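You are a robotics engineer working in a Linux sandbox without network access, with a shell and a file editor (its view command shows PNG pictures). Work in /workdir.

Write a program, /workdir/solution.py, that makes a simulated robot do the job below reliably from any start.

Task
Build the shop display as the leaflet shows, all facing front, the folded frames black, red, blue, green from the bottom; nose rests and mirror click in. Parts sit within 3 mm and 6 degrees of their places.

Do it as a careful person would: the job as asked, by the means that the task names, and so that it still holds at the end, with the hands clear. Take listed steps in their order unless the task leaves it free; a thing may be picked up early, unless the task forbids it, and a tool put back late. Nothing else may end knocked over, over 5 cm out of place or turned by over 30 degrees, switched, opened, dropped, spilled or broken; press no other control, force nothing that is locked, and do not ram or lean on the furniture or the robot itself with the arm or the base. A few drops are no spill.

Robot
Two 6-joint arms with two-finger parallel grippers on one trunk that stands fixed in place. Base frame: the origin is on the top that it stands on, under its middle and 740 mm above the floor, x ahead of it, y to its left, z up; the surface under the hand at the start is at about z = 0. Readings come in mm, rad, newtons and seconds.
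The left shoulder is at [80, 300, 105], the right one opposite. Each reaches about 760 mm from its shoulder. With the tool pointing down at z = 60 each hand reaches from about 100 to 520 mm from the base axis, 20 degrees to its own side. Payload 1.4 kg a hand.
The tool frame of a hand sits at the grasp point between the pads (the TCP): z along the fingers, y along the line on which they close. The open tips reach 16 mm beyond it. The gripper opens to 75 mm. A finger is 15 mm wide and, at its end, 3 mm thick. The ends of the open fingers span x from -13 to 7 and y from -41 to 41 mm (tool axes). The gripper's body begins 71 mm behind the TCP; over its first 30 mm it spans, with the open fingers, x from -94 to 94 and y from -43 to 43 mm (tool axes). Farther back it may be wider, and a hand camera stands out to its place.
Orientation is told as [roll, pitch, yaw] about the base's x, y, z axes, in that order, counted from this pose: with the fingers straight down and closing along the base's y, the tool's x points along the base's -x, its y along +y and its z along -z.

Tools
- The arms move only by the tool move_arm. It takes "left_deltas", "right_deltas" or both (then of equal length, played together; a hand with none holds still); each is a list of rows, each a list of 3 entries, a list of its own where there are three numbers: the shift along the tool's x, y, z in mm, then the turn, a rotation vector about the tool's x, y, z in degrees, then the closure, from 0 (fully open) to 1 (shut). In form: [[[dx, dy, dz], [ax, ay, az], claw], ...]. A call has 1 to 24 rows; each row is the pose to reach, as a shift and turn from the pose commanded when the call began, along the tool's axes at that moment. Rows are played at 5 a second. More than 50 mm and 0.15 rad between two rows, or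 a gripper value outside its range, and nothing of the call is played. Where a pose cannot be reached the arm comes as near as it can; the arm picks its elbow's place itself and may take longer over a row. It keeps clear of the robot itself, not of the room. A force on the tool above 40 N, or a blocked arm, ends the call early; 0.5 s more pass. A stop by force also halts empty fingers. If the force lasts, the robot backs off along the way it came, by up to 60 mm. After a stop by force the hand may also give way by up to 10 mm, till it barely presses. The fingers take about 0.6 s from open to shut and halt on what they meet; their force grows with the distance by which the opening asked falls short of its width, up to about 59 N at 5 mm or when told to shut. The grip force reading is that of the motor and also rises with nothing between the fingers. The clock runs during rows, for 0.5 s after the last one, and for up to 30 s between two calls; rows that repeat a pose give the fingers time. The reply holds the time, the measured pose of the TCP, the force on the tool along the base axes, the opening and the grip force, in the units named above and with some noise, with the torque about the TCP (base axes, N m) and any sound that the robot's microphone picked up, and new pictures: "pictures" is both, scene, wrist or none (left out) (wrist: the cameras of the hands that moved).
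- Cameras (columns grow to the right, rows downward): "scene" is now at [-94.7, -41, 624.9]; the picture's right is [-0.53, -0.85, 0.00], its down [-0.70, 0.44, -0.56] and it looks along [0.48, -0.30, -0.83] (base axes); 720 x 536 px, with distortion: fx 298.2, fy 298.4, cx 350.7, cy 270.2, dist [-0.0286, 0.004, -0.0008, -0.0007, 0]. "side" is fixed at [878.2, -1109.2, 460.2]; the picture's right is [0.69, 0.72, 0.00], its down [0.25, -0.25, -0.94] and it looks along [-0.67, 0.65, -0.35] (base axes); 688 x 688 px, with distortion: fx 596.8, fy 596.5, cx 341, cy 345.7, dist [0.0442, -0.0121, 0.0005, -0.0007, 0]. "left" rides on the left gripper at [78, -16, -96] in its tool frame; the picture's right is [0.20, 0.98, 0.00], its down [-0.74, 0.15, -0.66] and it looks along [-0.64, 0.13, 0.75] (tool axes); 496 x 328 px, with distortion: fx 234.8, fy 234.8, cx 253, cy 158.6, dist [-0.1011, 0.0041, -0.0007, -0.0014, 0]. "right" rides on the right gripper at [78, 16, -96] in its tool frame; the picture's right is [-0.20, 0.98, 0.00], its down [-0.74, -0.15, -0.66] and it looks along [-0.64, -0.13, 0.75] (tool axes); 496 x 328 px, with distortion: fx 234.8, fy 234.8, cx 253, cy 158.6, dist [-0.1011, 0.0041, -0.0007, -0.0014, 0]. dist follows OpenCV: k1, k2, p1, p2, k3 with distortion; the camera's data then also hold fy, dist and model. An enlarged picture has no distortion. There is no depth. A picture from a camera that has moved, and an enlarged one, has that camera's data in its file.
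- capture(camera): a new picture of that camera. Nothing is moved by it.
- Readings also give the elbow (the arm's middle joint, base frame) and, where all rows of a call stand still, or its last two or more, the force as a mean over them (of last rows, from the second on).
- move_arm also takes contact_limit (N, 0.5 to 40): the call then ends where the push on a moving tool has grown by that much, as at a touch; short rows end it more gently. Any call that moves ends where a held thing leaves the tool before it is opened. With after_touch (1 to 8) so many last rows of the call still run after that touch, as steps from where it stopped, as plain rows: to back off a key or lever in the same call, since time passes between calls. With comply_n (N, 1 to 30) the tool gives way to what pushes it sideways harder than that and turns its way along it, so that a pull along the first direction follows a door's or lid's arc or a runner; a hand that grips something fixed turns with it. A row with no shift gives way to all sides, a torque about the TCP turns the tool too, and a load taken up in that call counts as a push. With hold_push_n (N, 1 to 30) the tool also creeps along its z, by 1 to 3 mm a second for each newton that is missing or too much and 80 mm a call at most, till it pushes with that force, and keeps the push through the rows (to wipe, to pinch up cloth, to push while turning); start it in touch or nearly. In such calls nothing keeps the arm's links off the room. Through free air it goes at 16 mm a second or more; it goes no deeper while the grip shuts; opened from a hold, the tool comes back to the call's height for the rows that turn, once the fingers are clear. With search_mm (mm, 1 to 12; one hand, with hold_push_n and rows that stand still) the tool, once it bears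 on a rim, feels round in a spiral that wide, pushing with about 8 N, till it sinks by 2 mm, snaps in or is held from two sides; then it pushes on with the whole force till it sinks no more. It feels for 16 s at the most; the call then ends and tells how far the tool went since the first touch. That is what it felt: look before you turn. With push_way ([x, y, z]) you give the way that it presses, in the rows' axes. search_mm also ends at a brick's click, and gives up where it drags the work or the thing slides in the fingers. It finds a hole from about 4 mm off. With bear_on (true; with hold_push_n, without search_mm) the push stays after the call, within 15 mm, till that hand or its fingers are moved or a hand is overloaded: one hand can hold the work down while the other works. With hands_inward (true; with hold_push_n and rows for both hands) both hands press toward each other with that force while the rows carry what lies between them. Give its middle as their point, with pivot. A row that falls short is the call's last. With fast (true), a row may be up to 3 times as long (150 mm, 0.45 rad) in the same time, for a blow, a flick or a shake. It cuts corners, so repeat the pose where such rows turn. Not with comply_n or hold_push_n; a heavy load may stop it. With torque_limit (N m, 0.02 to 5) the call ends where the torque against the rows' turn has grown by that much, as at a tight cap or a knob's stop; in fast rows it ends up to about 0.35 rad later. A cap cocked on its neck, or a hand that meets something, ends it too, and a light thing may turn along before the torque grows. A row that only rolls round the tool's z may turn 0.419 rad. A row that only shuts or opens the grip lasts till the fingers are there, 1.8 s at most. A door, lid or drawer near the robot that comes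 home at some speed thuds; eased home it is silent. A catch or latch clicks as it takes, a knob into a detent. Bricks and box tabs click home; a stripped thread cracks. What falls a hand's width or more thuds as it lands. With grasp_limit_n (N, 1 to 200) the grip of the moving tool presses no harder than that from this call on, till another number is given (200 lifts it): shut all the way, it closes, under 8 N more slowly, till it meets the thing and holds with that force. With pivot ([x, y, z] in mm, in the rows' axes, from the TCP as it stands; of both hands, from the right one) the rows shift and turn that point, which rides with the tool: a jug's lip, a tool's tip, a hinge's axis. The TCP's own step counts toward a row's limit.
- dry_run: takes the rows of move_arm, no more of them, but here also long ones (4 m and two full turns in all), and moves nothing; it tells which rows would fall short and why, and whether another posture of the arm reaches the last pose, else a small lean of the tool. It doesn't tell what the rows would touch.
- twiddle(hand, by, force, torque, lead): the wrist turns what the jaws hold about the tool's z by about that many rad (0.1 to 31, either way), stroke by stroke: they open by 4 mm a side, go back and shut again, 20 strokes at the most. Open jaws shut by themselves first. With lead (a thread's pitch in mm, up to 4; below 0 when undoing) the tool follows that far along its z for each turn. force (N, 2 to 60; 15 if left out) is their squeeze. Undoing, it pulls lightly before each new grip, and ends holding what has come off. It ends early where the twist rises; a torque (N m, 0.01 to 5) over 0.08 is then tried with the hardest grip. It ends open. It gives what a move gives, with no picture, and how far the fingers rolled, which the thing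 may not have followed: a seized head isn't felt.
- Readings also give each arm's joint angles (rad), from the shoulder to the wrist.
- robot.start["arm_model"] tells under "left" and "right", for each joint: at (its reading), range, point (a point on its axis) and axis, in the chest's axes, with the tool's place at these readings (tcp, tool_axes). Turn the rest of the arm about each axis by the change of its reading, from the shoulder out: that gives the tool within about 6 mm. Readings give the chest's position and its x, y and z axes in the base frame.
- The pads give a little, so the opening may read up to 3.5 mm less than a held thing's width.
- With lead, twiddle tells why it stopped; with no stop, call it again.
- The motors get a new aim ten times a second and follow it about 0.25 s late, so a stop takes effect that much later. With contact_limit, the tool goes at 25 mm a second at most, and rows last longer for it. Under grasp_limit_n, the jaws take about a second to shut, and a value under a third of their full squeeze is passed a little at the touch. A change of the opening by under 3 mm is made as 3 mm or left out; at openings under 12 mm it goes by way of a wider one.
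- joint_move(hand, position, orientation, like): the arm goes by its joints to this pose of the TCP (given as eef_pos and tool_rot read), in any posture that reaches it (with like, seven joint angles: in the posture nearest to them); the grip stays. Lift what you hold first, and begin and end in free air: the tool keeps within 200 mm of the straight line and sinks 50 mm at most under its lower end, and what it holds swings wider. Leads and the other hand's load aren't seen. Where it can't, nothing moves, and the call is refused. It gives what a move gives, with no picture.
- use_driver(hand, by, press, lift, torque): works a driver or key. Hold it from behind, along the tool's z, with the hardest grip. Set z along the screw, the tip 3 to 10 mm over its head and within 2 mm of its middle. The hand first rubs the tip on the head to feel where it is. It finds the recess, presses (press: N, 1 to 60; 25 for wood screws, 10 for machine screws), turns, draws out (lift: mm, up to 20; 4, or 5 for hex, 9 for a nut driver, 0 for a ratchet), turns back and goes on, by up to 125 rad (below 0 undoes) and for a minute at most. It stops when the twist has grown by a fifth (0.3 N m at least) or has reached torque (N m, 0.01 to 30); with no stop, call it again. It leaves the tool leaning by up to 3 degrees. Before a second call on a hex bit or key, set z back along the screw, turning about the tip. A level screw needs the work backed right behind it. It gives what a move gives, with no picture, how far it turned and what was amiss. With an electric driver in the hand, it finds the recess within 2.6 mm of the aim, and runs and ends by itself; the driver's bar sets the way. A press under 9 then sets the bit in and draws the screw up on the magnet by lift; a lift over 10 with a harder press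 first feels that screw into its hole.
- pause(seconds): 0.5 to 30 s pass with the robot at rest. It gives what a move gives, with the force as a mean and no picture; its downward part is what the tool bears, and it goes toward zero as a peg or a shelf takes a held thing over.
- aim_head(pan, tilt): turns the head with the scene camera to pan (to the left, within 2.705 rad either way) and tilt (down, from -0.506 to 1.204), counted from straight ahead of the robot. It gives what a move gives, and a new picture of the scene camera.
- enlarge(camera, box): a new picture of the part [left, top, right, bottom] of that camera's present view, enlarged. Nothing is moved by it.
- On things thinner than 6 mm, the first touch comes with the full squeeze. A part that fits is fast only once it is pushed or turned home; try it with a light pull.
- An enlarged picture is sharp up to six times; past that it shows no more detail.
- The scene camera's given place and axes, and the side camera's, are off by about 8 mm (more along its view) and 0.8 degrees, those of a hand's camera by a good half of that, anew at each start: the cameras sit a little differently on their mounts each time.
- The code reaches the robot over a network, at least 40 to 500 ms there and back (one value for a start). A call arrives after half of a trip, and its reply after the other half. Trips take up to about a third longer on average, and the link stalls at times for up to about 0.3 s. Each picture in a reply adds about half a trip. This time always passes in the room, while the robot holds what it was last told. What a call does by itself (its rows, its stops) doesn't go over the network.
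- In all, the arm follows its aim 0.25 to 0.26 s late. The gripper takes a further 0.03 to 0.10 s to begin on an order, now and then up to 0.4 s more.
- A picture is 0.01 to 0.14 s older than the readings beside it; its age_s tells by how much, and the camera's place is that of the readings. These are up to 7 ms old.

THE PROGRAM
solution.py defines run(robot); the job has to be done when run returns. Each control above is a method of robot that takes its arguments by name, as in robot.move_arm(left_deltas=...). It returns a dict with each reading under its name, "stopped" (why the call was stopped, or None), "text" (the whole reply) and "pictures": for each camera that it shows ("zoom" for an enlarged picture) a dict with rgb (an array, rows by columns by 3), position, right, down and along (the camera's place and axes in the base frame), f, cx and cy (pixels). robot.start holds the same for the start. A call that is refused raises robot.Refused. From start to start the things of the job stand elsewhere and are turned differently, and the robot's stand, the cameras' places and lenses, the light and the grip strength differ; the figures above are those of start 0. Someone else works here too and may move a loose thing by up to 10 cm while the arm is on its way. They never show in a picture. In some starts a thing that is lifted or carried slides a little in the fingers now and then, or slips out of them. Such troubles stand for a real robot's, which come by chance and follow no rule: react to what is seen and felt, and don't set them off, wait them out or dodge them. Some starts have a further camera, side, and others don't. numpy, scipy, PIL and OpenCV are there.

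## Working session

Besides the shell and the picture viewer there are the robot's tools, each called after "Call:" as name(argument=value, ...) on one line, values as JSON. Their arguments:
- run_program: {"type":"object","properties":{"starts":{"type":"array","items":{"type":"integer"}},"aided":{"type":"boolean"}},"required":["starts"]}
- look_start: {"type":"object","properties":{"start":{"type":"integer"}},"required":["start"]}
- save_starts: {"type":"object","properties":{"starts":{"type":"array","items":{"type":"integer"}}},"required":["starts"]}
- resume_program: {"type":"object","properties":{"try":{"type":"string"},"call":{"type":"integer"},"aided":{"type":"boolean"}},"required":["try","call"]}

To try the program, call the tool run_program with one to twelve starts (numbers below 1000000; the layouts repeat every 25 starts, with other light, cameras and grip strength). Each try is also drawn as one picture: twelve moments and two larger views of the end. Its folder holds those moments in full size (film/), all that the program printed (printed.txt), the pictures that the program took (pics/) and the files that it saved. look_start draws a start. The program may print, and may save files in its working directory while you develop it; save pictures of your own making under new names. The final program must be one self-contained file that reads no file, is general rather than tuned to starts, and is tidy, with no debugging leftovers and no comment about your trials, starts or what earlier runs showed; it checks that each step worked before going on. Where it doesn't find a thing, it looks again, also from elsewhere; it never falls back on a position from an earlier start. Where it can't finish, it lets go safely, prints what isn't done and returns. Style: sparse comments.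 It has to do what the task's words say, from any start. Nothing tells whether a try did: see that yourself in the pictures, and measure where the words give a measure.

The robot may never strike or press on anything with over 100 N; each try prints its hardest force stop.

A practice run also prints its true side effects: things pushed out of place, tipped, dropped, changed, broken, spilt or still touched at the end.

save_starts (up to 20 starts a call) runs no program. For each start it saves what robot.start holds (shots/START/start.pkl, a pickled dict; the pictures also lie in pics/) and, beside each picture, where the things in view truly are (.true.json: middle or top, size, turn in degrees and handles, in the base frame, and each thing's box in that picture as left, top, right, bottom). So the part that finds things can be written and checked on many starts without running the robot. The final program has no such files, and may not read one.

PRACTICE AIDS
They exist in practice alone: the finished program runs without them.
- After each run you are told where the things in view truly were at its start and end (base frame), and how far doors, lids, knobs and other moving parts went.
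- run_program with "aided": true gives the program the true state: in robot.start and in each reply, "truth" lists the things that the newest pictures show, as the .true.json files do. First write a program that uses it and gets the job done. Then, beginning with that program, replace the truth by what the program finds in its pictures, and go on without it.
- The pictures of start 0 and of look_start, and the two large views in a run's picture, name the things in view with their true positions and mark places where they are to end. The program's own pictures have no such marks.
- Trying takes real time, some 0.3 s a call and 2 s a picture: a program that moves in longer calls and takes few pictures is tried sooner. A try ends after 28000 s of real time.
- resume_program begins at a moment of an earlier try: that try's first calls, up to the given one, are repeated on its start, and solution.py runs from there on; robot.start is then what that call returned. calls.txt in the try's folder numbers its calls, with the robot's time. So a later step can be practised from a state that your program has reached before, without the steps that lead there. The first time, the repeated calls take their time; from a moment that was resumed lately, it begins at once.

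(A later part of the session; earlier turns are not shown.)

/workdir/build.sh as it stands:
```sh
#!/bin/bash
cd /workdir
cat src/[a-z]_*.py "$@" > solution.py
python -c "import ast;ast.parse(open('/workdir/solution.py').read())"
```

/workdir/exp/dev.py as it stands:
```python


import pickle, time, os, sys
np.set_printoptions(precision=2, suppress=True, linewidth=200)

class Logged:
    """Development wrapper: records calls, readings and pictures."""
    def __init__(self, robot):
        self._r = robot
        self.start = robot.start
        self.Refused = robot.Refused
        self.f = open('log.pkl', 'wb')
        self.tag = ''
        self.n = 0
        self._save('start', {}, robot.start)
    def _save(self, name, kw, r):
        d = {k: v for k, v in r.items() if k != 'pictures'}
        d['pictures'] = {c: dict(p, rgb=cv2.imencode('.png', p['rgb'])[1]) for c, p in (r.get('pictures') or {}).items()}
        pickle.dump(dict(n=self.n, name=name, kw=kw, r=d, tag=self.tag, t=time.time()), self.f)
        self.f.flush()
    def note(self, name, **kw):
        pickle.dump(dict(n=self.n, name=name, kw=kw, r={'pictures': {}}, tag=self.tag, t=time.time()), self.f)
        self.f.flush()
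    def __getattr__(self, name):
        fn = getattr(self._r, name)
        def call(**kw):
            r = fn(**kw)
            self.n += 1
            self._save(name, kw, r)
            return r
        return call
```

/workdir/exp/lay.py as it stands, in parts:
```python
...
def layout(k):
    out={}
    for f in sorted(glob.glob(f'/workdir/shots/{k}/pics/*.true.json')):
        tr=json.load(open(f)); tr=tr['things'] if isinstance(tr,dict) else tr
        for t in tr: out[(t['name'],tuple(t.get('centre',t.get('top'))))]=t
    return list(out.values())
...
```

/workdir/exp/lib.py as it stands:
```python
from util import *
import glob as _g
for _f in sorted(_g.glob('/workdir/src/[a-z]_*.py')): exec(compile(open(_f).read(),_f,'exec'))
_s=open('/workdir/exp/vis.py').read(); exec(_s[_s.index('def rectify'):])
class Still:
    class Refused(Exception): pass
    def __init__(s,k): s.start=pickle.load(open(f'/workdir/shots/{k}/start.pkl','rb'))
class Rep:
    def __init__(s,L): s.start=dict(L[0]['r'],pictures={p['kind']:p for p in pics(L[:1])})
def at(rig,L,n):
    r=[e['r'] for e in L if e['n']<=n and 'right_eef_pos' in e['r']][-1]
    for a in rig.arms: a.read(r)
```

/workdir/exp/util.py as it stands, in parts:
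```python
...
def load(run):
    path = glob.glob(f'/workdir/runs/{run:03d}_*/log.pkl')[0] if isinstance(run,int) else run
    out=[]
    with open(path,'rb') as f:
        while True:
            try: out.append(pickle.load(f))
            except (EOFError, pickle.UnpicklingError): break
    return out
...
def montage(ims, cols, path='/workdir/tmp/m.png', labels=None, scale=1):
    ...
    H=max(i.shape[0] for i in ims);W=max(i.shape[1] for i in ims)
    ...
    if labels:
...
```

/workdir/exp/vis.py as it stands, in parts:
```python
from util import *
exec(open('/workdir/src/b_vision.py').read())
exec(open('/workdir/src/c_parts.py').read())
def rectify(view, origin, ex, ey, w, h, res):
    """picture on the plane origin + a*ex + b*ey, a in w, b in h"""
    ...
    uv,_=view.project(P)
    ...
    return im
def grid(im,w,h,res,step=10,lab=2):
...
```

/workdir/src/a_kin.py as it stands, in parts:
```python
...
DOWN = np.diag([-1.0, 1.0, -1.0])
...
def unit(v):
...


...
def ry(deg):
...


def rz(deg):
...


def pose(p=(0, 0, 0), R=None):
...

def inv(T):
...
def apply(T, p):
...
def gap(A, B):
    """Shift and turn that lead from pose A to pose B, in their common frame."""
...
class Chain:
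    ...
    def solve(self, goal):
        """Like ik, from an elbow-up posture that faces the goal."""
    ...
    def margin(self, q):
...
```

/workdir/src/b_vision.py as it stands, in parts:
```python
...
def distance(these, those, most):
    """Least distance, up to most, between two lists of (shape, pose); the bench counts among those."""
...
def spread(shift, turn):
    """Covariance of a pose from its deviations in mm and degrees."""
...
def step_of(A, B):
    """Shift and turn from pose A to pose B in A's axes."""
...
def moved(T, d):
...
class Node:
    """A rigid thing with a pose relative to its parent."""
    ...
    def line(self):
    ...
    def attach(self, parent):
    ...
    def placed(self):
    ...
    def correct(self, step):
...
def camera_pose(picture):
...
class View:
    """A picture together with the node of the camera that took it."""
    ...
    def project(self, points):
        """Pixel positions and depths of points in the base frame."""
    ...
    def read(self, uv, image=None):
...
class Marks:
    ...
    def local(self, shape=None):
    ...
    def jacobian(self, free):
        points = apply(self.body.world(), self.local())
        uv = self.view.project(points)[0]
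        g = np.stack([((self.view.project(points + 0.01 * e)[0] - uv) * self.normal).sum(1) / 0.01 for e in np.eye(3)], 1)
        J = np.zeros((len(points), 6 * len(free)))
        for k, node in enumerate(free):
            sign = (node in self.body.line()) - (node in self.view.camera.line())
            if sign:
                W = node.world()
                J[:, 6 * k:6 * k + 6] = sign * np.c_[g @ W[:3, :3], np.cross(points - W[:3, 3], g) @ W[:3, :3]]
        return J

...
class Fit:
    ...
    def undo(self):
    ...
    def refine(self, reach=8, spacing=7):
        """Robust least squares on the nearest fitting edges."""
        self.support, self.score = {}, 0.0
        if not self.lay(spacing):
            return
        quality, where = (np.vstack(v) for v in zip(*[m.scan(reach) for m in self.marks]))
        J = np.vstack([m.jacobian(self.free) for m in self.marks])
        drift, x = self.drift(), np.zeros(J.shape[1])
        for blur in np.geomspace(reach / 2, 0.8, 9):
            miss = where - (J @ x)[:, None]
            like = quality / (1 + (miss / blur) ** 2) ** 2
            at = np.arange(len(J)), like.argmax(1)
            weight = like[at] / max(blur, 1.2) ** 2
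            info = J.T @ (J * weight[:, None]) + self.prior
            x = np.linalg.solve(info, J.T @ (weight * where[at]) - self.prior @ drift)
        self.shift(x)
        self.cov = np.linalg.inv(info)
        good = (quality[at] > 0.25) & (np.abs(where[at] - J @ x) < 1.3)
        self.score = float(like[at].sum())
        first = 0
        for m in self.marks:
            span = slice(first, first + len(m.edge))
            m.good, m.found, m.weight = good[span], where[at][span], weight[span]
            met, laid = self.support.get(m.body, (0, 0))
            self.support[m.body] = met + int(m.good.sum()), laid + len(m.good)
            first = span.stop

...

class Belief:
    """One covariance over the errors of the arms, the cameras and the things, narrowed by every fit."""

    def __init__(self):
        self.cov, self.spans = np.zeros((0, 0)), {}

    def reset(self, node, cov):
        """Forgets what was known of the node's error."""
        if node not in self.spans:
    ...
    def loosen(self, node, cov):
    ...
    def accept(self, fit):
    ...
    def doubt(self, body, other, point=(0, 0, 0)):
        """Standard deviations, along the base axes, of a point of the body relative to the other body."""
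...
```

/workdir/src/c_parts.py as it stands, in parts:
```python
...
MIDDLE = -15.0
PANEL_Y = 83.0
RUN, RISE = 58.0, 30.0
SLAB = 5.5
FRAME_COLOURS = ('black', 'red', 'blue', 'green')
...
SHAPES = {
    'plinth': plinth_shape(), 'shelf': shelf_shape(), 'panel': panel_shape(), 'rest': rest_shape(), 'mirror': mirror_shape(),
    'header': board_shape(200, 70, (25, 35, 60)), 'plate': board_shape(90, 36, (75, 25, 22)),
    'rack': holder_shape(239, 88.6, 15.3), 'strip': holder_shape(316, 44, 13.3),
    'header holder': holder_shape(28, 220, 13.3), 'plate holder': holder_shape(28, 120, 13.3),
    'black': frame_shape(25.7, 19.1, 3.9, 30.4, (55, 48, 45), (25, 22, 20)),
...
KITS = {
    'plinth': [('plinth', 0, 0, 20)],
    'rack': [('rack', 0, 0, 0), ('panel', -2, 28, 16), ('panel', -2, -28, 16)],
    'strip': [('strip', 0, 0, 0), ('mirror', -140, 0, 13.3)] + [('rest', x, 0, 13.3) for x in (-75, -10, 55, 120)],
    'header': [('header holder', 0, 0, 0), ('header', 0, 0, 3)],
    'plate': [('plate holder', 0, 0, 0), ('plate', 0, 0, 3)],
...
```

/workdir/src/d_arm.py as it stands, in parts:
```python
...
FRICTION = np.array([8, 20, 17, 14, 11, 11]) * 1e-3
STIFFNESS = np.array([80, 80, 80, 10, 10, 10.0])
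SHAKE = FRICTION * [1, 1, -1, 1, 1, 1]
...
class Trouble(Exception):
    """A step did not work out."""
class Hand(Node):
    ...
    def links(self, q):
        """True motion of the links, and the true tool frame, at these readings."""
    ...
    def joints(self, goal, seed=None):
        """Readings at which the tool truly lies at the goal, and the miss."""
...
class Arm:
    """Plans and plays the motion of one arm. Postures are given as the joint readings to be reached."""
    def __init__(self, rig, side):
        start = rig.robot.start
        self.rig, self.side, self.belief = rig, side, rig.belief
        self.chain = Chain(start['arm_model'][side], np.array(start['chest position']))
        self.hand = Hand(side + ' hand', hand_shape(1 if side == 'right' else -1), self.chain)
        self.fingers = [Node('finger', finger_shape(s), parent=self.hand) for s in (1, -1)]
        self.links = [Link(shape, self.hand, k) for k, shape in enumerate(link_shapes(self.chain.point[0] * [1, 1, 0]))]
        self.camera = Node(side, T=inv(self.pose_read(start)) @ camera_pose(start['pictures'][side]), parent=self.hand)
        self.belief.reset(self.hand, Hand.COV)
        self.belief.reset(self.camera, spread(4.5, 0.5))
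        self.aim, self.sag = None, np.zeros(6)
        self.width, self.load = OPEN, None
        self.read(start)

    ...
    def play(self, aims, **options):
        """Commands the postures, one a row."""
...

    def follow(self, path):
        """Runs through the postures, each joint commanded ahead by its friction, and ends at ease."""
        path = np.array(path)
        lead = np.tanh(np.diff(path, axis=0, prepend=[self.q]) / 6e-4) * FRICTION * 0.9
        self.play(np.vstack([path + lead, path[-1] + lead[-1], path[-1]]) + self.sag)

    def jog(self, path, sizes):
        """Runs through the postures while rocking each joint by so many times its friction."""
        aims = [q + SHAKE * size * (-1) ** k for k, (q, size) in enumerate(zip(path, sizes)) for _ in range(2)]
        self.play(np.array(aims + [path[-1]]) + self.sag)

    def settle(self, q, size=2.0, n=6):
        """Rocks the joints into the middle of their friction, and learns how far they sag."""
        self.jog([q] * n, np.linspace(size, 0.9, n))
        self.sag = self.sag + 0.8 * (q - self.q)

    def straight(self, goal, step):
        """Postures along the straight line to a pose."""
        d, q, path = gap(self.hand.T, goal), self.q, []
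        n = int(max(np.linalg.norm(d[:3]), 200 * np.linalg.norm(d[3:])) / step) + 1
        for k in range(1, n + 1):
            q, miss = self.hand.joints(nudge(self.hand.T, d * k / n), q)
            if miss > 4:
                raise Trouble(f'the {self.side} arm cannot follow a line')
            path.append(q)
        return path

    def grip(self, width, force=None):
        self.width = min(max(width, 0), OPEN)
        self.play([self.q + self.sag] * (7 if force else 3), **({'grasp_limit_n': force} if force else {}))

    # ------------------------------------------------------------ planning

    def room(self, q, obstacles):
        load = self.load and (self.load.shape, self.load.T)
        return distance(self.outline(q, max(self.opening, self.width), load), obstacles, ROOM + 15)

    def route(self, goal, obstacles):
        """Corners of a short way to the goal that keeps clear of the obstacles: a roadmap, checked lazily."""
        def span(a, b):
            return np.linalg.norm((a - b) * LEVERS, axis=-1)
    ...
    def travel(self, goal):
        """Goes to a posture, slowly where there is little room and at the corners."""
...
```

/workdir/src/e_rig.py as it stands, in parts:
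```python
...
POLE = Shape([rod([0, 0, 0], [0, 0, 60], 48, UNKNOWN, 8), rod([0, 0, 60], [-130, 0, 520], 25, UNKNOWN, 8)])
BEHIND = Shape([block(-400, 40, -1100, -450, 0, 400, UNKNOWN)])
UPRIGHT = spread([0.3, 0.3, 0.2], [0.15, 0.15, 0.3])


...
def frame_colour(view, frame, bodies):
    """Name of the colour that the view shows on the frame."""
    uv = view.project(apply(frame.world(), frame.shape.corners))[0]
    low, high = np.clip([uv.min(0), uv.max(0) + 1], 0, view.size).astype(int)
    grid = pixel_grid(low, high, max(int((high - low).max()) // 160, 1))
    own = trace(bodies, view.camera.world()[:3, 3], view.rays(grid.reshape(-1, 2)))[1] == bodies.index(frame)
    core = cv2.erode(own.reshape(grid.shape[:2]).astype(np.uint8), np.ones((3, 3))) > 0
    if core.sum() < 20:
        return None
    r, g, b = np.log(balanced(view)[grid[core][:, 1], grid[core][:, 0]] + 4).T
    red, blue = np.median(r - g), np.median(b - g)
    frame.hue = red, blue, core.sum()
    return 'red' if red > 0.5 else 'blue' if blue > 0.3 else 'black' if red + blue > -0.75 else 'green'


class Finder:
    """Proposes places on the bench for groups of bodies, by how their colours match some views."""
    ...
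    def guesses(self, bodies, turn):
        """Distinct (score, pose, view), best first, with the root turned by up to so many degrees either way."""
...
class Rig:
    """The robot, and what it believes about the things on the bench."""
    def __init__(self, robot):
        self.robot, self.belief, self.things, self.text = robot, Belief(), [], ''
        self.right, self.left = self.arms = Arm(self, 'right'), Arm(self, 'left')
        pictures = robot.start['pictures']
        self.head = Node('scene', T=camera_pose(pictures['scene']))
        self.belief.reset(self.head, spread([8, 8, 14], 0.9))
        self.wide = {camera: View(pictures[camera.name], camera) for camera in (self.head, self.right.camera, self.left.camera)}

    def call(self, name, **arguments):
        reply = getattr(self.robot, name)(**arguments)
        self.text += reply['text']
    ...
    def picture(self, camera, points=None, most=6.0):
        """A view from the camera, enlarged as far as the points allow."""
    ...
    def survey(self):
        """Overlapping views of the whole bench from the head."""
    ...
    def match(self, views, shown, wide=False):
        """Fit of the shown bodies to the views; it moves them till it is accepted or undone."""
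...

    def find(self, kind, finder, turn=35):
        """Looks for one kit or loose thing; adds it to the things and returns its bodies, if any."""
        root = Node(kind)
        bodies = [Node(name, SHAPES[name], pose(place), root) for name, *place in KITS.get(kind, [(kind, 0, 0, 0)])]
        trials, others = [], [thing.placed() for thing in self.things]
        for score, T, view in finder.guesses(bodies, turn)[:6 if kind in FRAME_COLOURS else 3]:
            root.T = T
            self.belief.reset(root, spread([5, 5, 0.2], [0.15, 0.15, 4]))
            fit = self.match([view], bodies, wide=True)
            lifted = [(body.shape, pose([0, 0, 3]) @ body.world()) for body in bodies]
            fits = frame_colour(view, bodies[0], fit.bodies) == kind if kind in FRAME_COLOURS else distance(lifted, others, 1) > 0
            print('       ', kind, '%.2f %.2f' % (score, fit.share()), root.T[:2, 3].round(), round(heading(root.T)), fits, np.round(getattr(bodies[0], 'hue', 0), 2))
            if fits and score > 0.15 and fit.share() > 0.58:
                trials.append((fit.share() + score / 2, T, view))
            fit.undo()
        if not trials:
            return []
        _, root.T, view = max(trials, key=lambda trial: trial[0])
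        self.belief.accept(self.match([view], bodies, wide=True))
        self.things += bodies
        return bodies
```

```bash
cd /workdir; python - <<'EOF'
s=open('src/b_vision.py').read()
s=s.replace('''        J = np.zeros((len(points), 6 * len(free)))
''','''        self.pull = (g * self.scale[:, None] @ self.body.world()[:3, :3]) ** 2
        J = np.zeros((len(points), 6 * len(free)))
''')
old=s[s.index('        first = 0\n'):s.index('class Belief:')]
s=s.replace(old,'''        for m, met in zip(self.marks, np.split(good, np.cumsum([len(m.edge) for m in self.marks]))):
            m.good, counts = met, np.c_[np.ones(len(met)), m.pull]
            self.support[m.body] = self.support.get(m.body, 0) + np.array([met @ counts, counts.sum(0)])

    def laid(self, body):
        return self.support[body][1, 0] if body in self.support else 0

    def share(self, *bodies):
        """Share of the expected edge points of these bodies (or of all) that were found."""
        met, laid = sum((self.support.get(b, 0) for b in bodies or self.shown), np.zeros((2, 4)))[:, 0]
        return met / max(laid, 12)

    def firmness(self, body):
        """The like share among the points that pin the body along whichever of its axes is worst borne out."""
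        met, laid = self.support.get(body, np.zeros((2, 4)))
        return min([self.share(body)] + list((met[1:] + 1.5) / (laid[1:] + 2)))


''')
open('src/b_vision.py','w').write(s)

s=open('src/e_rig.py').read()
s=s.replace('''    frame.hue = red, blue, core.sum()
    return 'red' if red > 0.5 else 'blue' if blue > 0.3 else 'black' if red + blue > -0.75 else 'green'
''','''    return 'red' if red > 0.25 else 'blue' if blue > 0.15 else 'black' if red + blue > -1.05 else 'green'
''')
s=s[:s.index('    def find(self')]+'''    def look(self, arm, focus, points=None):
        """Learns from the hand's and the head's view of the focus and its surroundings; returns the fit."""
        points = np.vstack([apply(body.world(), body.shape.hull.corners) for body in focus]) if points is None else points
        middle, size = points.mean(0), np.ptp(points, axis=0).max()
        views = [self.picture(self.head, np.vstack([points, middle + 55 * np.vstack([np.eye(3), -np.eye(3)])]))]
        if arm:
            views.append(self.picture(arm.camera))
            if size < 150:
                views.append(self.picture(arm.camera, points, 2.5))
        return self.learn(views, [b for b in self.things if b in focus or np.linalg.norm(b.world()[:3, 3] - middle) < 330])

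    def learn(self, views, shown):
        """Accepts the fit of those bodies that the views bear out."""
        fit = first = self.match(views, shown, wide=True)
        doubtful = [body for body in shown if fit.laid(body) > 10 and fit.firmness(body) < 0.35]
        if doubtful:
            fit.undo()
            fit = self.match(views, [body for body in shown if body not in doubtful], wide=True)
            fit.support.update({body: first.support[body] for body in doubtful})
        if fit.share() > 0.5:
            self.belief.accept(fit)
        else:
            fit.undo()
            fit.support = {}
        return fit

    def find(self, bodies, views, turn):
        """Searches the views for bodies that ride on one root; tells whether it has put them where they are."""
        root, kind = bodies[0].line()[-1], bodies[0].name
        known = [body for body in self.bodies() if body not in bodies]
        others = [thing.placed() for thing in self.things if thing not in bodies]
        trials = []
        for score, T, view in Finder(views, known).guesses(bodies, turn)[:6 if kind in FRAME_COLOURS else 3]:
            root.T = T
            self.belief.reset(root, spread([5, 5, 0.2], [0.15, 0.15, 4]))
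            fit = self.match([view], bodies, wide=True)
            if score > 0.15 and fit.share() > 0.6:
                if kind in FRAME_COLOURS:
                    fits = frame_colour(view, bodies[0], fit.bodies) == kind
                else:
                    fits = distance([(body.shape, pose([0, 0, 3]) @ body.world()) for body in bodies], others, 1) > 0
                trials += [(fit.share() + score / 2, T, view)] * bool(fits)
            fit.undo()
        if trials:
            _, root.T, view = max(trials, key=lambda trial: trial[0])
            self.belief.accept(self.match([view], bodies, wide=True))
        return bool(trials)
'''
s=s.replace('''UPRIGHT = spread([0.3, 0.3, 0.2], [0.15, 0.15, 0.3])
''','')
s=s.replace('''pictures[camera.name], camera) for camera in (self.head, self.right.camera, self.left.camera)}
''','''pictures[camera.name], camera) for camera in (self.head, self.right.camera, self.left.camera)}
        for arm in self.arms:
            self.learn([self.wide[arm.camera]], arm.fingers)
''')
open('src/e_rig.py','w').write(s)

s=open('src/d_arm.py').read()
old=s[s.index('    def follow(self'):s.index('    def straight(self')]
s=s.replace(old,'''    def follow(self, path):
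        """Runs through the postures, each joint commanded ahead by its friction, and ends at ease."""
        path = np.array(path)
        lead = np.tanh(np.diff(path, axis=0, prepend=[self.q]) / 4e-4) * FRICTION
        self.play(np.vstack([path + lead, path[-1] + lead[-1], path[-1]]) + self.sag)

    def approach(self, goal, way, tolerance, tries=5):
        """Comes at the goal along the way, again and again from a little before it, till friction is made up for."""
        q = self.hand.joints(goal, self.q)[0]
        run = np.linalg.solve(self.chain.jacobian(q)[1], np.r_[unit(way), 0, 0, 0] * 5)
        sign = np.where(np.abs(run) > 1e-3, np.sign(run), self.side_taken)
        run = sign * np.maximum(np.abs(run), 4e-3)
        if (sign != self.side_taken).any() or np.abs(q - self.trimmed).max() > 0.15:
            self.trim = np.zeros(6)
        self.side_taken, self.trimmed = sign, q
        for _ in range(tries):
            before = np.array(self.straight(self.hand.links(q - run)[1], 5))
            before += np.tanh(np.diff(before, axis=0, prepend=[self.q]) / 4e-4) * FRICTION
            after = q - run * np.array([[0.7], [0.4], [0.15], [0], [0]]) + sign * FRICTION + self.trim
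            self.play(np.vstack([before, before[-1], after]) + self.sag)
            miss = gap(self.hand.T, goal)
            self.trim = self.trim + 0.8 * np.clip(q - self.q, -8e-3, 8e-3)
            across = miss[:3] - unit(way) * (unit(way) @ miss[:3]) * 0.6
            if np.linalg.norm(across) + 40 * np.linalg.norm(miss[3:]) < tolerance:
                break

    def slide(self, goal, step=1.5):
        """Goes on to the goal with the friction that the last approach found."""
        path = np.array(self.straight(goal, step))
        moving = np.tanh((path[-1] - self.q) / 1.5e-3)
        lead = moving * FRICTION + self.trim * np.maximum(moving * self.side_taken, 0)
        self.play(np.vstack([path, path[-1]]) + lead + self.sag)

    def bearing(self, force, point):
        """How far the joints must be commanded beyond their place to push with a force at a point."""
        T, J = self.chain.jacobian(self.q)
        return J.T @ np.r_[force, np.cross(point - self.hand.T[:3, 3], force)] / 1000 / STIFFNESS

    def settle(self, q, size=2.0, n=6):
        """Rocks the joints into the middle of their friction, and learns how far they sag."""
        aims = [q + SHAKE * a * (-1) ** k for k, a in enumerate(np.linspace(size, 0.9, n)) for _ in range(2)]
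        self.play(np.array(aims + [q]) + self.sag)
        self.sag = self.sag + 0.6 * (q - self.q)

''')
s=s.replace('''        self.aim, self.sag = None, np.zeros(6)
''','''        self.aim, self.sag = None, np.zeros(6)
        self.side_taken, self.trim, self.trimmed = np.ones(6), np.zeros(6), np.zeros(6)
''')
open('src/d_arm.py','w').write(s)
EOF
cat > src/f_job.py <<'EOF'


# ---------------------------------------------------------------- how each part is held and fitted

UP = np.array([0, 0, 1.0])


def raised(T, height):
    return pose(UP * height) @ T


def backed(T, distance):
    return T @ pose([0, 0, -distance])


def grips(pads, yaws, tilts, pitches=(0,)):
    """Tool poses in a part's frame, the plainest first."""
    found = [(3 * k + 6 * i + abs(tilt - tilts[0]) / 3 + abs(pitch), pose(pad, ry(-pitch) @ rz(yaw) @ ry(tilt) @ DOWN) @ pose([0, 0, -8]))
             for k, pad in enumerate(pads) for i, yaw in enumerate(yaws) for tilt in tilts for pitch in pitches]
    return [G for _, G in sorted(found, key=lambda grip: grip[0])]


class Way:
    """How a kind of part is handled.

    thick and gape: its width between the pads, and the opening around it; back: how far the fingers reach over it;
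    pull: the lift that frees it from its holder; entry: how far above its seat it first can touch;
    squeeze and push: the force of the grip, and the force that clicks it in.
    """

    def __init__(self, grips, thick, gape, back, pull, entry, squeeze=200, push=0):
        self.grips, self.thick, self.gape, self.back = grips, thick, gape, back
        self.pull, self.entry, self.squeeze, self.push = pull, entry, squeeze, push


WAYS = {
    'panel': Way(grips([(-5, 0, 60), (22, 0, 32)], [0], [0, 8, -8]), 8, 26, 42, 26, 12),
    'shelf': Way(grips([(0, y, 10.5) for y in (0, 20, -20)], [90, -90], [0, -10, -20, 10], [0, 5, 10]), 44, 55, 16, 16, 10.2),
    'rest': Way(grips([(0, 0, 15)], [90, -90], [0, -10, -20], [0, 4, 8, 12]), 11, 22, 18, 14, 5, push=30),
    'plate': Way(grips([(0, 0, 29)], [-90, 90], [0, -10, 10, -20]), 4, 16, 22, 20, 12),
    'header': Way(grips([(0, y, 60) for y in (-60, -75, -40)], [90], [0, -10, -20]), 4, 20, 26, 20, 22),
    'mirror': Way(grips([(0, 0, z) for z in (100, 85, 110)], [-90], [-60, -50, -70]), 7.6, 30, 25, 18, 10, push=25),
    'frame': Way(grips([(-6, -48, 35), (-6, -60, 35)], [-90], [-15, -25, -35, -5], [0, 4, 8]), 11.5, 22, 20, 15, 14, squeeze=10),
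}
HEADER_FROM_THE_SIDE = grips([(0, y, 58) for y in (75, 88, 65)], [-90], [-65, -55, -75])


def way_of(part):
    return WAYS['frame' if part.name in FRAME_COLOURS else part.name]


def seat_on_shelf(level):
    return pose([105.6 - RUN * level, MIDDLE, 16 + SLAB + RISE * level])


def in_grip(part, shift, turn):
    """Covariance of a held part that may have shifted and turned, in the tool's axes, about the pads."""
    R, p = part.T[:3, :3], part.T[:3, 3] - [0, 0, 8]
    A = np.kron(np.eye(2), R.T)
    A[:3, 3:] = R.T @ np.cross(np.eye(3), p).T
    return A @ spread(shift, turn) @ A.T


def misfit(part, goal):
    """How far the part's lower corners lie from where they would be at the goal: the most sideways, and their heights."""
    corners = part.shape.hull.corners
    corners = corners[corners[:, 2] < 1]
    d = apply(part.world(), corners) - apply(goal, corners)
    return np.linalg.norm(d[:, :2], axis=1).max(), d[:, 2]


# ---------------------------------------------------------------- the job

class Job:
    def __init__(self, robot):
        self.rig = Rig(robot)
        self.belief, self.things = self.rig.belief, self.rig.things
        self.seats, self.plinth = {}, None

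    def say(self, *words):
        pass

    def loose(self, name):
        return [thing for thing in self.things if thing.name == name and thing not in self.seats]

    # ------------------------------------------------------------ finding things

    def vantages(self):
        """Views of the bench: as the arms stand, then with the right arm out of the way on either side."""
        rig, arm = self.rig, self.rig.right
        yield rig.survey()
        for y, yaw in ((-40, 35), (-480, -25)):
            arm.travel(arm.hand.joints(pose([520, y, 170], rz(yaw) @ ry(-25) @ DOWN))[0])
            yield rig.survey()

    def explore(self, kinds):
        """Finds kits and loose things anywhere on the bench."""
        kinds = list(kinds)
        for turn in (35, 180):
            for views in self.vantages():
                for kind in list(kinds):
                    root = Node(kind, SHAPES[kind] if kind not in KITS else None)
                    bodies = [Node(name, SHAPES[name], pose(place), root) for name, *place in KITS.get(kind, [])] or [root]
                    if self.rig.find(bodies, views, turn):
                        kinds.remove(kind)
                        self.things += bodies
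                        for body in bodies[1:]:
                            self.belief.reset(body, spread([0.4, 0.4, 0.3], 0.4))
                if not kinds:
                    return
        raise Trouble('could not find: ' + ', '.join(kinds))

    def glance(self, arm, target, yaw=0, tilt=0):
        """Looks down on something well known, which tells the arm's errors."""
        arm.travel(arm.hand.joints(pose(np.r_[target[:2], 150], rz(yaw) @ ry(tilt) @ DOWN))[0])
        arm.settle(arm.q)
        return self.rig.learn([self.rig.picture(arm.camera)], self.things)

    def confirm(self, arm, part, context=()):
        """Checks that the part is where it is thought to be, or near there."""
        for wide in (False, True):
            if part.parent in (self.rig.right.hand, self.rig.left.hand):
                self.belief.loosen(part, in_grip(part, [6, 0.5, 6], [1.5, 8, 1.5]) if wide else in_grip(part, [0.4, 0.1, 0.4], [0.2, 0.5, 0.2]))
            elif wide:
                self.belief.loosen(part, spread([8, 8, 0.5], [1, 1, 6]))
            fit = self.rig.look(arm, [part, *context])
            if fit.firmness(part) > 0.45:
                return True
        return False

    # ------------------------------------------------------------ handling

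    def choose(self, arm, part, options, stations):
        """The first grip with room to spare at every (part's pose, lift), or else the one with the most."""
        way, obstacles = way_of(part), self.rig.obstacles(arm, [part])
        best, best_merit = None, 0.5
        for G in options:
            merit, q = 7, None
            for T, lift in stations:
                for tool, width, at in ((raised(T, lift) @ G, way.thick, raised(T, lift)), (T @ G, way.gape, T), (backed(T @ G, way.back), way.gape, T)):
                    if merit > best_merit:
                        q, miss = arm.hand.joints(tool, None if width == way.thick else q)
                        outline = arm.outline(q, width)
                        merit = min(merit, 7 - 10 * miss, 60 * arm.chain.margin(q) + 0.5, distance(outline[:4], obstacles + [(part.shape, at)], 8),
                                    4 * distance(outline[4:], obstacles, 8) + 2)
            if merit > best_merit:
                best, best_merit = G, merit + 0.4
            if merit > 6.5:
                break
        if best is None:
            raise Trouble(f'no grip reaches the {part.name}')
        return best

    def grasp(self, arm, part, G):
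        """Closes the hand on the part; returns False if it was not there."""
        rig, way = self.rig, way_of(part)
        arm.width = way.gape
        arm.travel(arm.hand.joints(backed(part.world() @ G, way.back + 22))[0])
        arm.settle(arm.q)
        if not self.confirm(arm, part):
            return False
        inward = (part.world() @ G)[:3, 2]
        arm.approach(backed(part.world() @ G, way.back), inward, 1.2, 3)
        if not self.confirm(arm, part):
            return False
        arm.slide(backed(part.world() @ G, 5), 3)
        arm.approach(part.world() @ G, inward, 1.2, 3)
        self.say('grasp', part.name, step_of(part.world() @ G, arm.hand.T))
        arm.grip(0, way.squeeze)
        self.say('closed', arm.opening)
        if not way.thick - 4.5 < arm.opening < way.thick + 4 or arm.opening < 0.4:
            arm.grip(way.gape)
            arm.follow(arm.straight(backed(arm.hand.T, way.back), 4))
            return False
        off = step_of(part.world() @ G, arm.hand.T) * [1, 0, 1, 0, 1, 0]
        part.parent, part.T, arm.load = arm.hand, inv(moved(G, off)), part
        self.belief.reset(part, in_grip(part, [0.8, 0.4, 0.8], [1, 1.2, 1]))
        return True

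    def release(self, arm, parent):
        """Lets go of the load, which then belongs to the parent, and draws the fingers back."""
        part, way = arm.load, way_of(arm.load)
        arm.grip(way.thick)
        arm.grip(way.gape)
        arm.load = None
        if part.parent is arm.hand:
            part.attach(parent)
        arm.follow(arm.straight(backed(arm.hand.T, way.back), 3))

    def pick(self, arm, part, G):
        if not self.grasp(arm, part, G):
            raise Trouble(f'the {part.name} was not where it had been seen')
        arm.follow(arm.straight(raised(arm.hand.T, way_of(part).pull), 2.5))
        if not self.confirm(arm, part):
            raise Trouble(f'the {part.name} did not come along')

    def insert(self, arm, part, seat):
        """Lines the held part up over its seat and lowers it in."""
        way = way_of(part)

        def goal(height):
            return raised(self.plinth.world() @ seat, height)

        def tool(height):
            return goal(height) @ inv(part.T)

        def look():
            points = np.vstack([apply(goal(h), part.shape.hull.corners) for h in (-5, way.entry + 8)])
            self.belief.loosen(self.plinth.parent, spread([0.2, 0.2, 0], [0, 0, 0.08]))
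            if not self.confirm(arm, part):
                raise Trouble(f'lost sight of the {part.name}')

        arm.travel(arm.hand.joints(tool(way.entry + 12))[0])
        arm.settle(arm.q, 1.7)
        look()
        for attempt in range(4):
            for _ in range(3):
                arm.approach(tool(way.entry + 2.5), -UP, 0.7)
                look()
                self.say('hover', *misfit(part, goal(way.entry + 2.5))[:1], step_of(goal(way.entry + 2.5), part.world()), self.belief.doubt(part, self.plinth))
                if misfit(part, goal(0))[0] < 0.9:
                    break
            for height in (way.entry - 4, -1):
                arm.slide(tool(height))
                self.say('lowered', height, step_of(goal(0), part.world()), arm.force)
                if misfit(part, goal(max(height, 0)))[1].mean() > 2.5:
                    break
            else:
                return
            arm.follow(arm.straight(tool(way.entry + 6), 3))
            look()
        raise Trouble(f'the {part.name} does not go in')

    def press(self, arm, part, force):
        """Pushes the held part down, harder and harder, till it clicks."""
        self.rig.text, q, last = '', arm.q, 0
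        for level in np.arange(8, force + 1, 5):
            lean = arm.bearing(-UP, part.world()[:3, 3])
            arm.play([q + arm.sag + lean * f for f in (*np.linspace(last, level, 3)[1:], level, level)])
            last = level
            self.say('press', level, step_of(self.plinth.world() @ self.seats[part], part.world()), arm.force, 'click' in self.rig.text)
            if 'click' in self.rig.text:
                break
        arm.play([q + arm.sag + lean * f for f in np.linspace(last, 0, 5)[1:]])
        return 'click' in self.rig.text

    def place(self, arm, part, seat):
        way = way_of(part)
        self.insert(arm, part, seat)
        self.seats[part] = seat
        if way.push:
            self.press(arm, part, way.push)
        self.release(arm, self.plinth)
        part.T = seat.copy()
        self.belief.reset(part, spread(1.2, 1.2))
        fit = self.rig.look(arm, [part])
        self.say('seated', part.name, step_of(seat, part.T), fit.firmness(part))
        self.belief.reset(part, spread(0.3, 0.3))

    def fit(self, arm, part, seat):
        way = way_of(part)
        G = self.choose(arm, part, way.grips, [(self.plinth.world() @ seat, way.entry + 12), (part.world(), way.pull)])
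        self.pick(arm, part, G)
        self.place(arm, part, seat)

    # ------------------------------------------------------------ the leaflet's steps

    def begin(self):
        self.explore(['strip', 'plinth', 'rack'] + ['shelf'] * 4 + ['header', 'plate'])
        self.plinth = self.loose('plinth')[0]
        self.glance(self.rig.right, np.mean([shelf.world()[:3, 3] for shelf in self.loose('shelf')], 0))
        self.glance(self.rig.right, apply(self.plinth.world(), [-40, 0, 0]), 40)

    def panel(self, side):
        seat = pose([-11.5, MIDDLE + side * PANEL_Y, 0])
        part = min(self.loose('panel'), key=lambda p: np.linalg.norm(gap(p.world(), self.plinth.world())[:3]))
        self.fit(self.rig.right, part, seat)

    def frames(self):
        self.explore(FRAME_COLOURS)

    def shelf(self, level):
        part = max(self.loose('shelf'), key=lambda p: p.world()[0, 3])
        self.fit(self.rig.right, part, pose([93.6 - RUN * level, MIDDLE, 16 + RISE * level]))

    def rest(self, level):
        part = max(self.loose('rest'), key=lambda p: p.world()[0, 3])
        self.fit(self.rig.right, part, seat_on_shelf(level))

    def plate(self):
        self.fit(self.rig.right, self.loose('plate')[0], pose([132, MIDDLE, -12]))

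    def steps(self):
        return ([('begin',), ('panel', 1), ('panel', -1), ('frames',)] + [('shelf', k) for k in range(4)]
                + [('rest', k) for k in range(4)] + [('plate',)])
EOF
cat >> exp/dev.py <<'EOF'


import json
def fmt(w):
    if isinstance(w, np.ndarray) and w.shape == (6,): return '[%.1f %.1f %.1f | %.1f %.1f %.1f]' % (*w[:3], *np.degrees(w[3:]))
    if isinstance(w, (float, np.floating)): return '%.2f' % w
    return str(w)
LOG = {}
def say(*words):
    r = LOG['robot']
    with open('say.txt', 'a') as f: f.write('%d %s\n' % (r.n, ' '.join(map(fmt, words))))
Job.say = lambda self, *w: say(*w)
_learn = Rig.learn
def learn(self, views, shown):
    t = time.process_time()
    fit = _learn(self, views, shown)
    if 'robot' in LOG:
        say('  look %.1fs' % (time.process_time() - t), ' '.join('%s:%d/%d' % (b.name[:6], 100 * fit.firmness(b), fit.laid(b)) for b in fit.support if fit.laid(b) > 10))
        ims = []
        for v in views:
            im = v.rgb.copy()
            for m in fit.marks:
                if m.view is v:
                    for p, g in zip(v.project(apply(m.body.world(), m.local()))[0], getattr(m, 'good', [1] * len(m.edge))):
                        cv2.circle(im, tuple(np.round(p * 16).astype(int).tolist()), 12, (0, 255, 255) if g else (255, 0, 255), -1, cv2.LINE_AA, 4)
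            ims.append(cv2.resize(im, (int(im.shape[1] * 480 / im.shape[0]), 480), interpolation=cv2.INTER_CUBIC))
        cv2.imwrite('look_%04d.jpg' % LOG['robot'].n, np.hstack(ims)[:, :, ::-1])
    return fit
Rig.learn = learn

class Saver(pickle.Pickler):
    def persistent_id(self, o):
        if isinstance(o, type) and globals().get(o.__name__) is o: return 'class', o.__name__
        if isinstance(o, Logged): return 'robot', ''
        if isinstance(o, Shape):
            for k, s in SHAPES.items():
                if s is o: return 'shape', k
class Loader(pickle.Unpickler):
    def persistent_load(self, p):
        return {'class': lambda: globals()[p[1]], 'robot': lambda: LOG.get('robot'), 'shape': lambda: SHAPES[p[1]]}[p[0]]()

def run(robot):
    import traceback
    cfg = json.load(open('/workdir/dev.json'))
    robot = LOG['robot'] = Logged(robot)
    if cfg.get('from') and robot.start.get('clock', 1) > 0:
        job, first, robot.n = Loader(open(cfg['from'], 'rb')).load()
    else:
        job, first = Job(robot), 0
    try:
        for k, step in list(enumerate(job.steps()))[first:cfg.get('stop', 99)] + [(None, None)]:
            k = cfg.get('stop', 99) if k is None else k
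            with open('ckpt_%02d_call%d.pkl' % (k, robot.n), 'wb') as f: Saver(f).dump((job, k, robot.n))
            if step is None: break
            say('==', k, *step)
            getattr(job, step[0])(*step[1:])
    except Exception:
        say(traceback.format_exc())
        print('failed')
    with open('end.pkl', 'wb') as f: Saver(f).dump((job, None, robot.n))
EOF
echo '{"stop": 4}' > dev.json; ./build.sh exp/dev.py
cd exp; cat > p1.py <<'EOF'
from lib import *
from lay import layout
import time,sys
def world(k,upto):
    Rig.learn=lambda *a:None
    job=Job(Still(k))
    def add(kind,T):
        root=Node(kind,None,T)
        B=[Node(name,SHAPES[name],pose(pl),root) for name,*pl in KITS.get(kind,[(kind,0,0,0)])]; job.things+=B; return B
    for n,p in (('rack',[285,-530,0]),('plate',[115,-685,0]),('header',[115,-65,0]),('strip',[280,95,0])): add(n,pose(p))
    sq=['black','green']
    for t in layout(k):
        T=pose(t['centre'][:2]+[0],rz(t['yaw']-90)); n=t['name']
        if 'plinth' in n: job.plinth=add('plinth',T)[0]
        if 'shelf' in n: add('shelf',T)
        if 'frame' in n: add('red' if 'oval' in n else 'blue' if 'round' in n else sq.pop(0),T@pose([4.3,0,0]))
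    return job
def desc(G):
    pad=apply(G,[0,0,8]); e=Rotation.from_matrix(G[:3,:3]@DOWN).as_euler('yzx',degrees=True)
    return '(%d,%d,%d) z[%.2f %.2f %.2f] y[%.0f %.0f]'%(*pad.round(),*G[:3,2],*G[:2,1])
if __name__=='__main__':
  for k in map(int,sys.argv[1:]):
    job=world(k,0); print(k,job.plinth.world()[:2,3])
    def fit(arm,part,seat):
        way=way_of(part); t=time.time(); S=job.plinth.world()@seat
        try:
            G=job.choose(arm,part,way.grips,[(S,way.entry+12),(part.world(),way.pull)]); t1=time.time()
            rows=[]; arm.follow=lambda p:(rows.append(len(p)),setattr(arm.hand,'q',p[-1]),arm.hand.correct(0))
            arm.opening=arm.width=way.gape
            arm.travel(arm.hand.joints(backed(part.world()@G,way.back+22))[0])
            arm.follow([arm.hand.joints(raised(part.world(),way.pull)@G)[0]]); part.parent,part.T,arm.load=arm.hand,inv(G),part; arm.opening=arm.width=way.thick
            arm.travel(arm.hand.joints(raised(S,way.entry+12)@G)[0]); m=arm.chain.margin(arm.q)
            arm.follow([arm.hand.joints(backed(S@G,way.back))[0]])
            print('  ',part.name,desc(G),'margin %.2f'%m,'%.1fs %.1fs'%(t1-t,time.time()-t1),rows[0::2])
        except Trouble as e: print('  ',part.name,e)
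        arm.load=None; part.parent,part.T=job.plinth,seat; job.seats[part]=seat
    job.fit=fit
    for s in job.steps():
        if s[0] not in('begin','frames'): getattr(job,s[0])(*s[1:])
EOF
python p1.py 0 9
```

```text
0 [ 316. -324.]
   panel (22,0,32) z[0.00 0.00 -1.00] y[0 1] margin 0.37 0.1s 0.2s [8, 12]
   panel (22,0,32) z[0.00 0.00 -1.00] y[0 1] margin 0.35 0.1s 0.4s [16, 11]
   shelf (0,0,10) z[0.00 0.00 -1.00] y[-1 0] margin 0.36 0.0s 0.4s [21, 15]
   shelf (0,0,10) z[0.00 0.00 -1.00] y[-1 0] margin 0.29 0.0s 0.5s [15, 14]
   shelf (0,0,10) z[0.00 0.00 -1.00] y[-1 0] margin 0.16 0.0s 0.7s [15, 24]
   shelf (0,0,10) z[0.09 0.00 -1.00] y[-1 0] margin 0.05 0.8s 0.6s [18, 22]
   rest no clear way for the right arm
   rest (0,0,15) z[0.00 0.17 -0.98] y[-1 0] margin 0.23 0.0s 0.5s [7, 22]
   rest (0,0,15) z[0.00 0.17 -0.98] y[-1 0] margin 0.11 0.1s 0.6s [19, 20]
   rest (0,0,15) z[0.14 0.00 -0.99] y[-1 0] margin 0.09 0.3s 0.6s [22, 22]
   plate no grip reaches the plate
9 [ 266. -331.]
   panel (22,0,32) z[0.00 0.00 -1.00] y[0 1] margin 0.39 0.1s 0.2s [8, 14]
   panel no clear way for the right arm
   shelf no grip reaches the shelf
   shelf no clear way for the right arm
   shelf no clear way for the right arm
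   shelf no grip reaches the shelf
   rest no grip reaches the rest
   rest no clear way for the right arm
   rest no clear way for the right arm
   rest no grip reaches the rest
   plate no grip reaches the plate/workdir/src/f_job.py:284: UserWarning: Gimbal lock detected. Setting third angle to zero since it is not possible to uniquely determine all angles.
  self.fit(self.rig.right, part, pose([93.6 - RUN * level, MIDDLE, 16 + RISE * level]))
/workdir/src/f_job.py:288: UserWarning: Gimbal lock detected. Setting third angle to zero since it is not possible to uniquely determine all angles.
  self.fit(self.rig.right, part, seat_on_shelf(level))
```

```bash
cd /workdir/exp; cat >> lib.py <<'EOF'
def why(arm,q,width,load=None,but=()):
    rig=arm.rig; names=['upper','fore','wrist','hand','f1','f2','load']
    B=[b for b in rig.bodies() if b not in but and b not in arm.links and arm.hand not in b.line()]
    O=[(b.name,b.placed()) for b in B]+[('pole',(POLE,np.eye(4))),('behind',(BEHIND,np.eye(4)))]
    out=[]
    for n,p in zip(names,arm.outline(q,width,load)):
        d0=distance([p],[],30); out.append((d0,n,'bench'))
        out+=[(d,n,m) for m,o in O for d in [distance([p],[o],30)] if d<d0]
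    return 'm%.2f(J%d) '%(arm.chain.margin(q),1+np.minimum(q-arm.chain.low,arm.chain.high-q).argmin())+' '.join('%s-%s:%.1f'%(n,m,d) for d,n,m in sorted(out)[:4] if d<22)
EOF
python - <<'EOF'
s=open('p1.py').read()
s=s.replace("e=Rotation.from_matrix(G[:3,:3]@DOWN).as_euler('yzx',degrees=True)","")
s=s.replace("except Trouble as e: print('  ',part.name,e)","""except Trouble as e:
            print('  ',part.name,e)
            if 'grip' in str(e):
                G=way.grips[0]
                for nm,T in (('hover',raised(S,way.entry+12)),('seat',S),('pick',part.world())):
                    q,miss=arm.hand.joints(T@G); print('       ',nm,'%.1f'%miss,why(arm,q,way.gape,but=[part]))
            else:
                for q in (arm.q,arm.goal): print('       ',q,why(arm,q,arm.width,arm.load and (part.shape,part.T)))""")
s=s.replace("    job=world(k,0);","    _t=Arm.travel\n    def tr(a,q): a.goal=q; _t(a,q)\n    Arm.travel=tr\n    job=world(k,0);")
open('p1.py','w').write(s)
EOF
python p1.py 0 9 | grep -v margin
```

```text
0 [ 316. -324.]
   rest no clear way for the right arm
        [ 0.84  0.97  0.66  1.22  1.34 -0.7 ] m0.31(J4) load-strip:9.0 upper-panel:14.5 f2-strip:19.4 f1-strip:19.4
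        [-0.16  0.38  1.51  1.29  1.22 -1.74] m0.24(J4) load-shelf:7.1 f2-shelf:14.5 f1-shelf:14.5
   plate no grip reaches the plate
        hover 0.0 m0.32(J4) f2-shelf:6.6 f2-rest:8.6 f1-rest:15.5
        seat 0.0 m0.41(J4) f2-shelf:3.0 f2-rest:5.5 f1-plinth:9.0 f2-plinth:9.0
        pick 0.0 m0.34(J4) upper-behind:-3.1 fore-behind:1.2 f1-plate holder:10.7 f2-plate holder:10.7
9 [ 266. -331.]Traceback (most recent call last):
  File "/workdir/exp/p1.py", line 49, in <module>
    if s[0] not in('begin','frames'): getattr(job,s[0])(*s[1:])
                                      ~~~~~~~~~~~~~~~~~^^^^^^^^
  File "/workdir/src/f_job.py", line 277, in panel
    self.fit(self.rig.right, part, seat)
    ~~~~~~~~^^^^^^^^^^^^^^^^^^^^^^^^^^^^
  File "/workdir/exp/p1.py", line 33, in fit
    arm.travel(arm.hand.joints(backed(part.world()@G,way.back+22))[0])
    ~~~~~~~~~~^^^^^^^^^^^^^^^^^^^^^^^^^^^^^^^^^^^^^^^^^^^^^^^^^^^^^^^^
  File "/workdir/exp/p1.py", line 24, in tr
    def tr(a,q): a.goal=q; _t(a,q)
                           ~~^^^^^
  File "/workdir/exp/p1.py", line 24, in tr
    def tr(a,q): a.goal=q; _t(a,q)
                           ~~^^^^^
  File "/workdir/exp/p1.py", line 24, in tr
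    def tr(a,q): a.goal=q; _t(a,q)
                           ~~^^^^^
  [Previous line repeated 994 more times]
RecursionError: maximum recursion depth exceeded
```

```bash
cd /workdir/exp; python - <<'EOF'
from lib import *
ims=[]
for k in range(12):
    st=Still(k).start; p=st['pictures']['scene']; v=View(p,Node('c',None,camera_pose(p)))
    w,h,res=(-350,250),(-1000,-300),2.4
    im=rectify(v,[0,0,0],[1,0,0],[0,1,0],w,h,res)
    ims.append(grid(np.clip(im*1.3,0,255).astype('u1'),w,h,res,100,1))
montage(ims,6)
EOF
```

```text
(no output)
```

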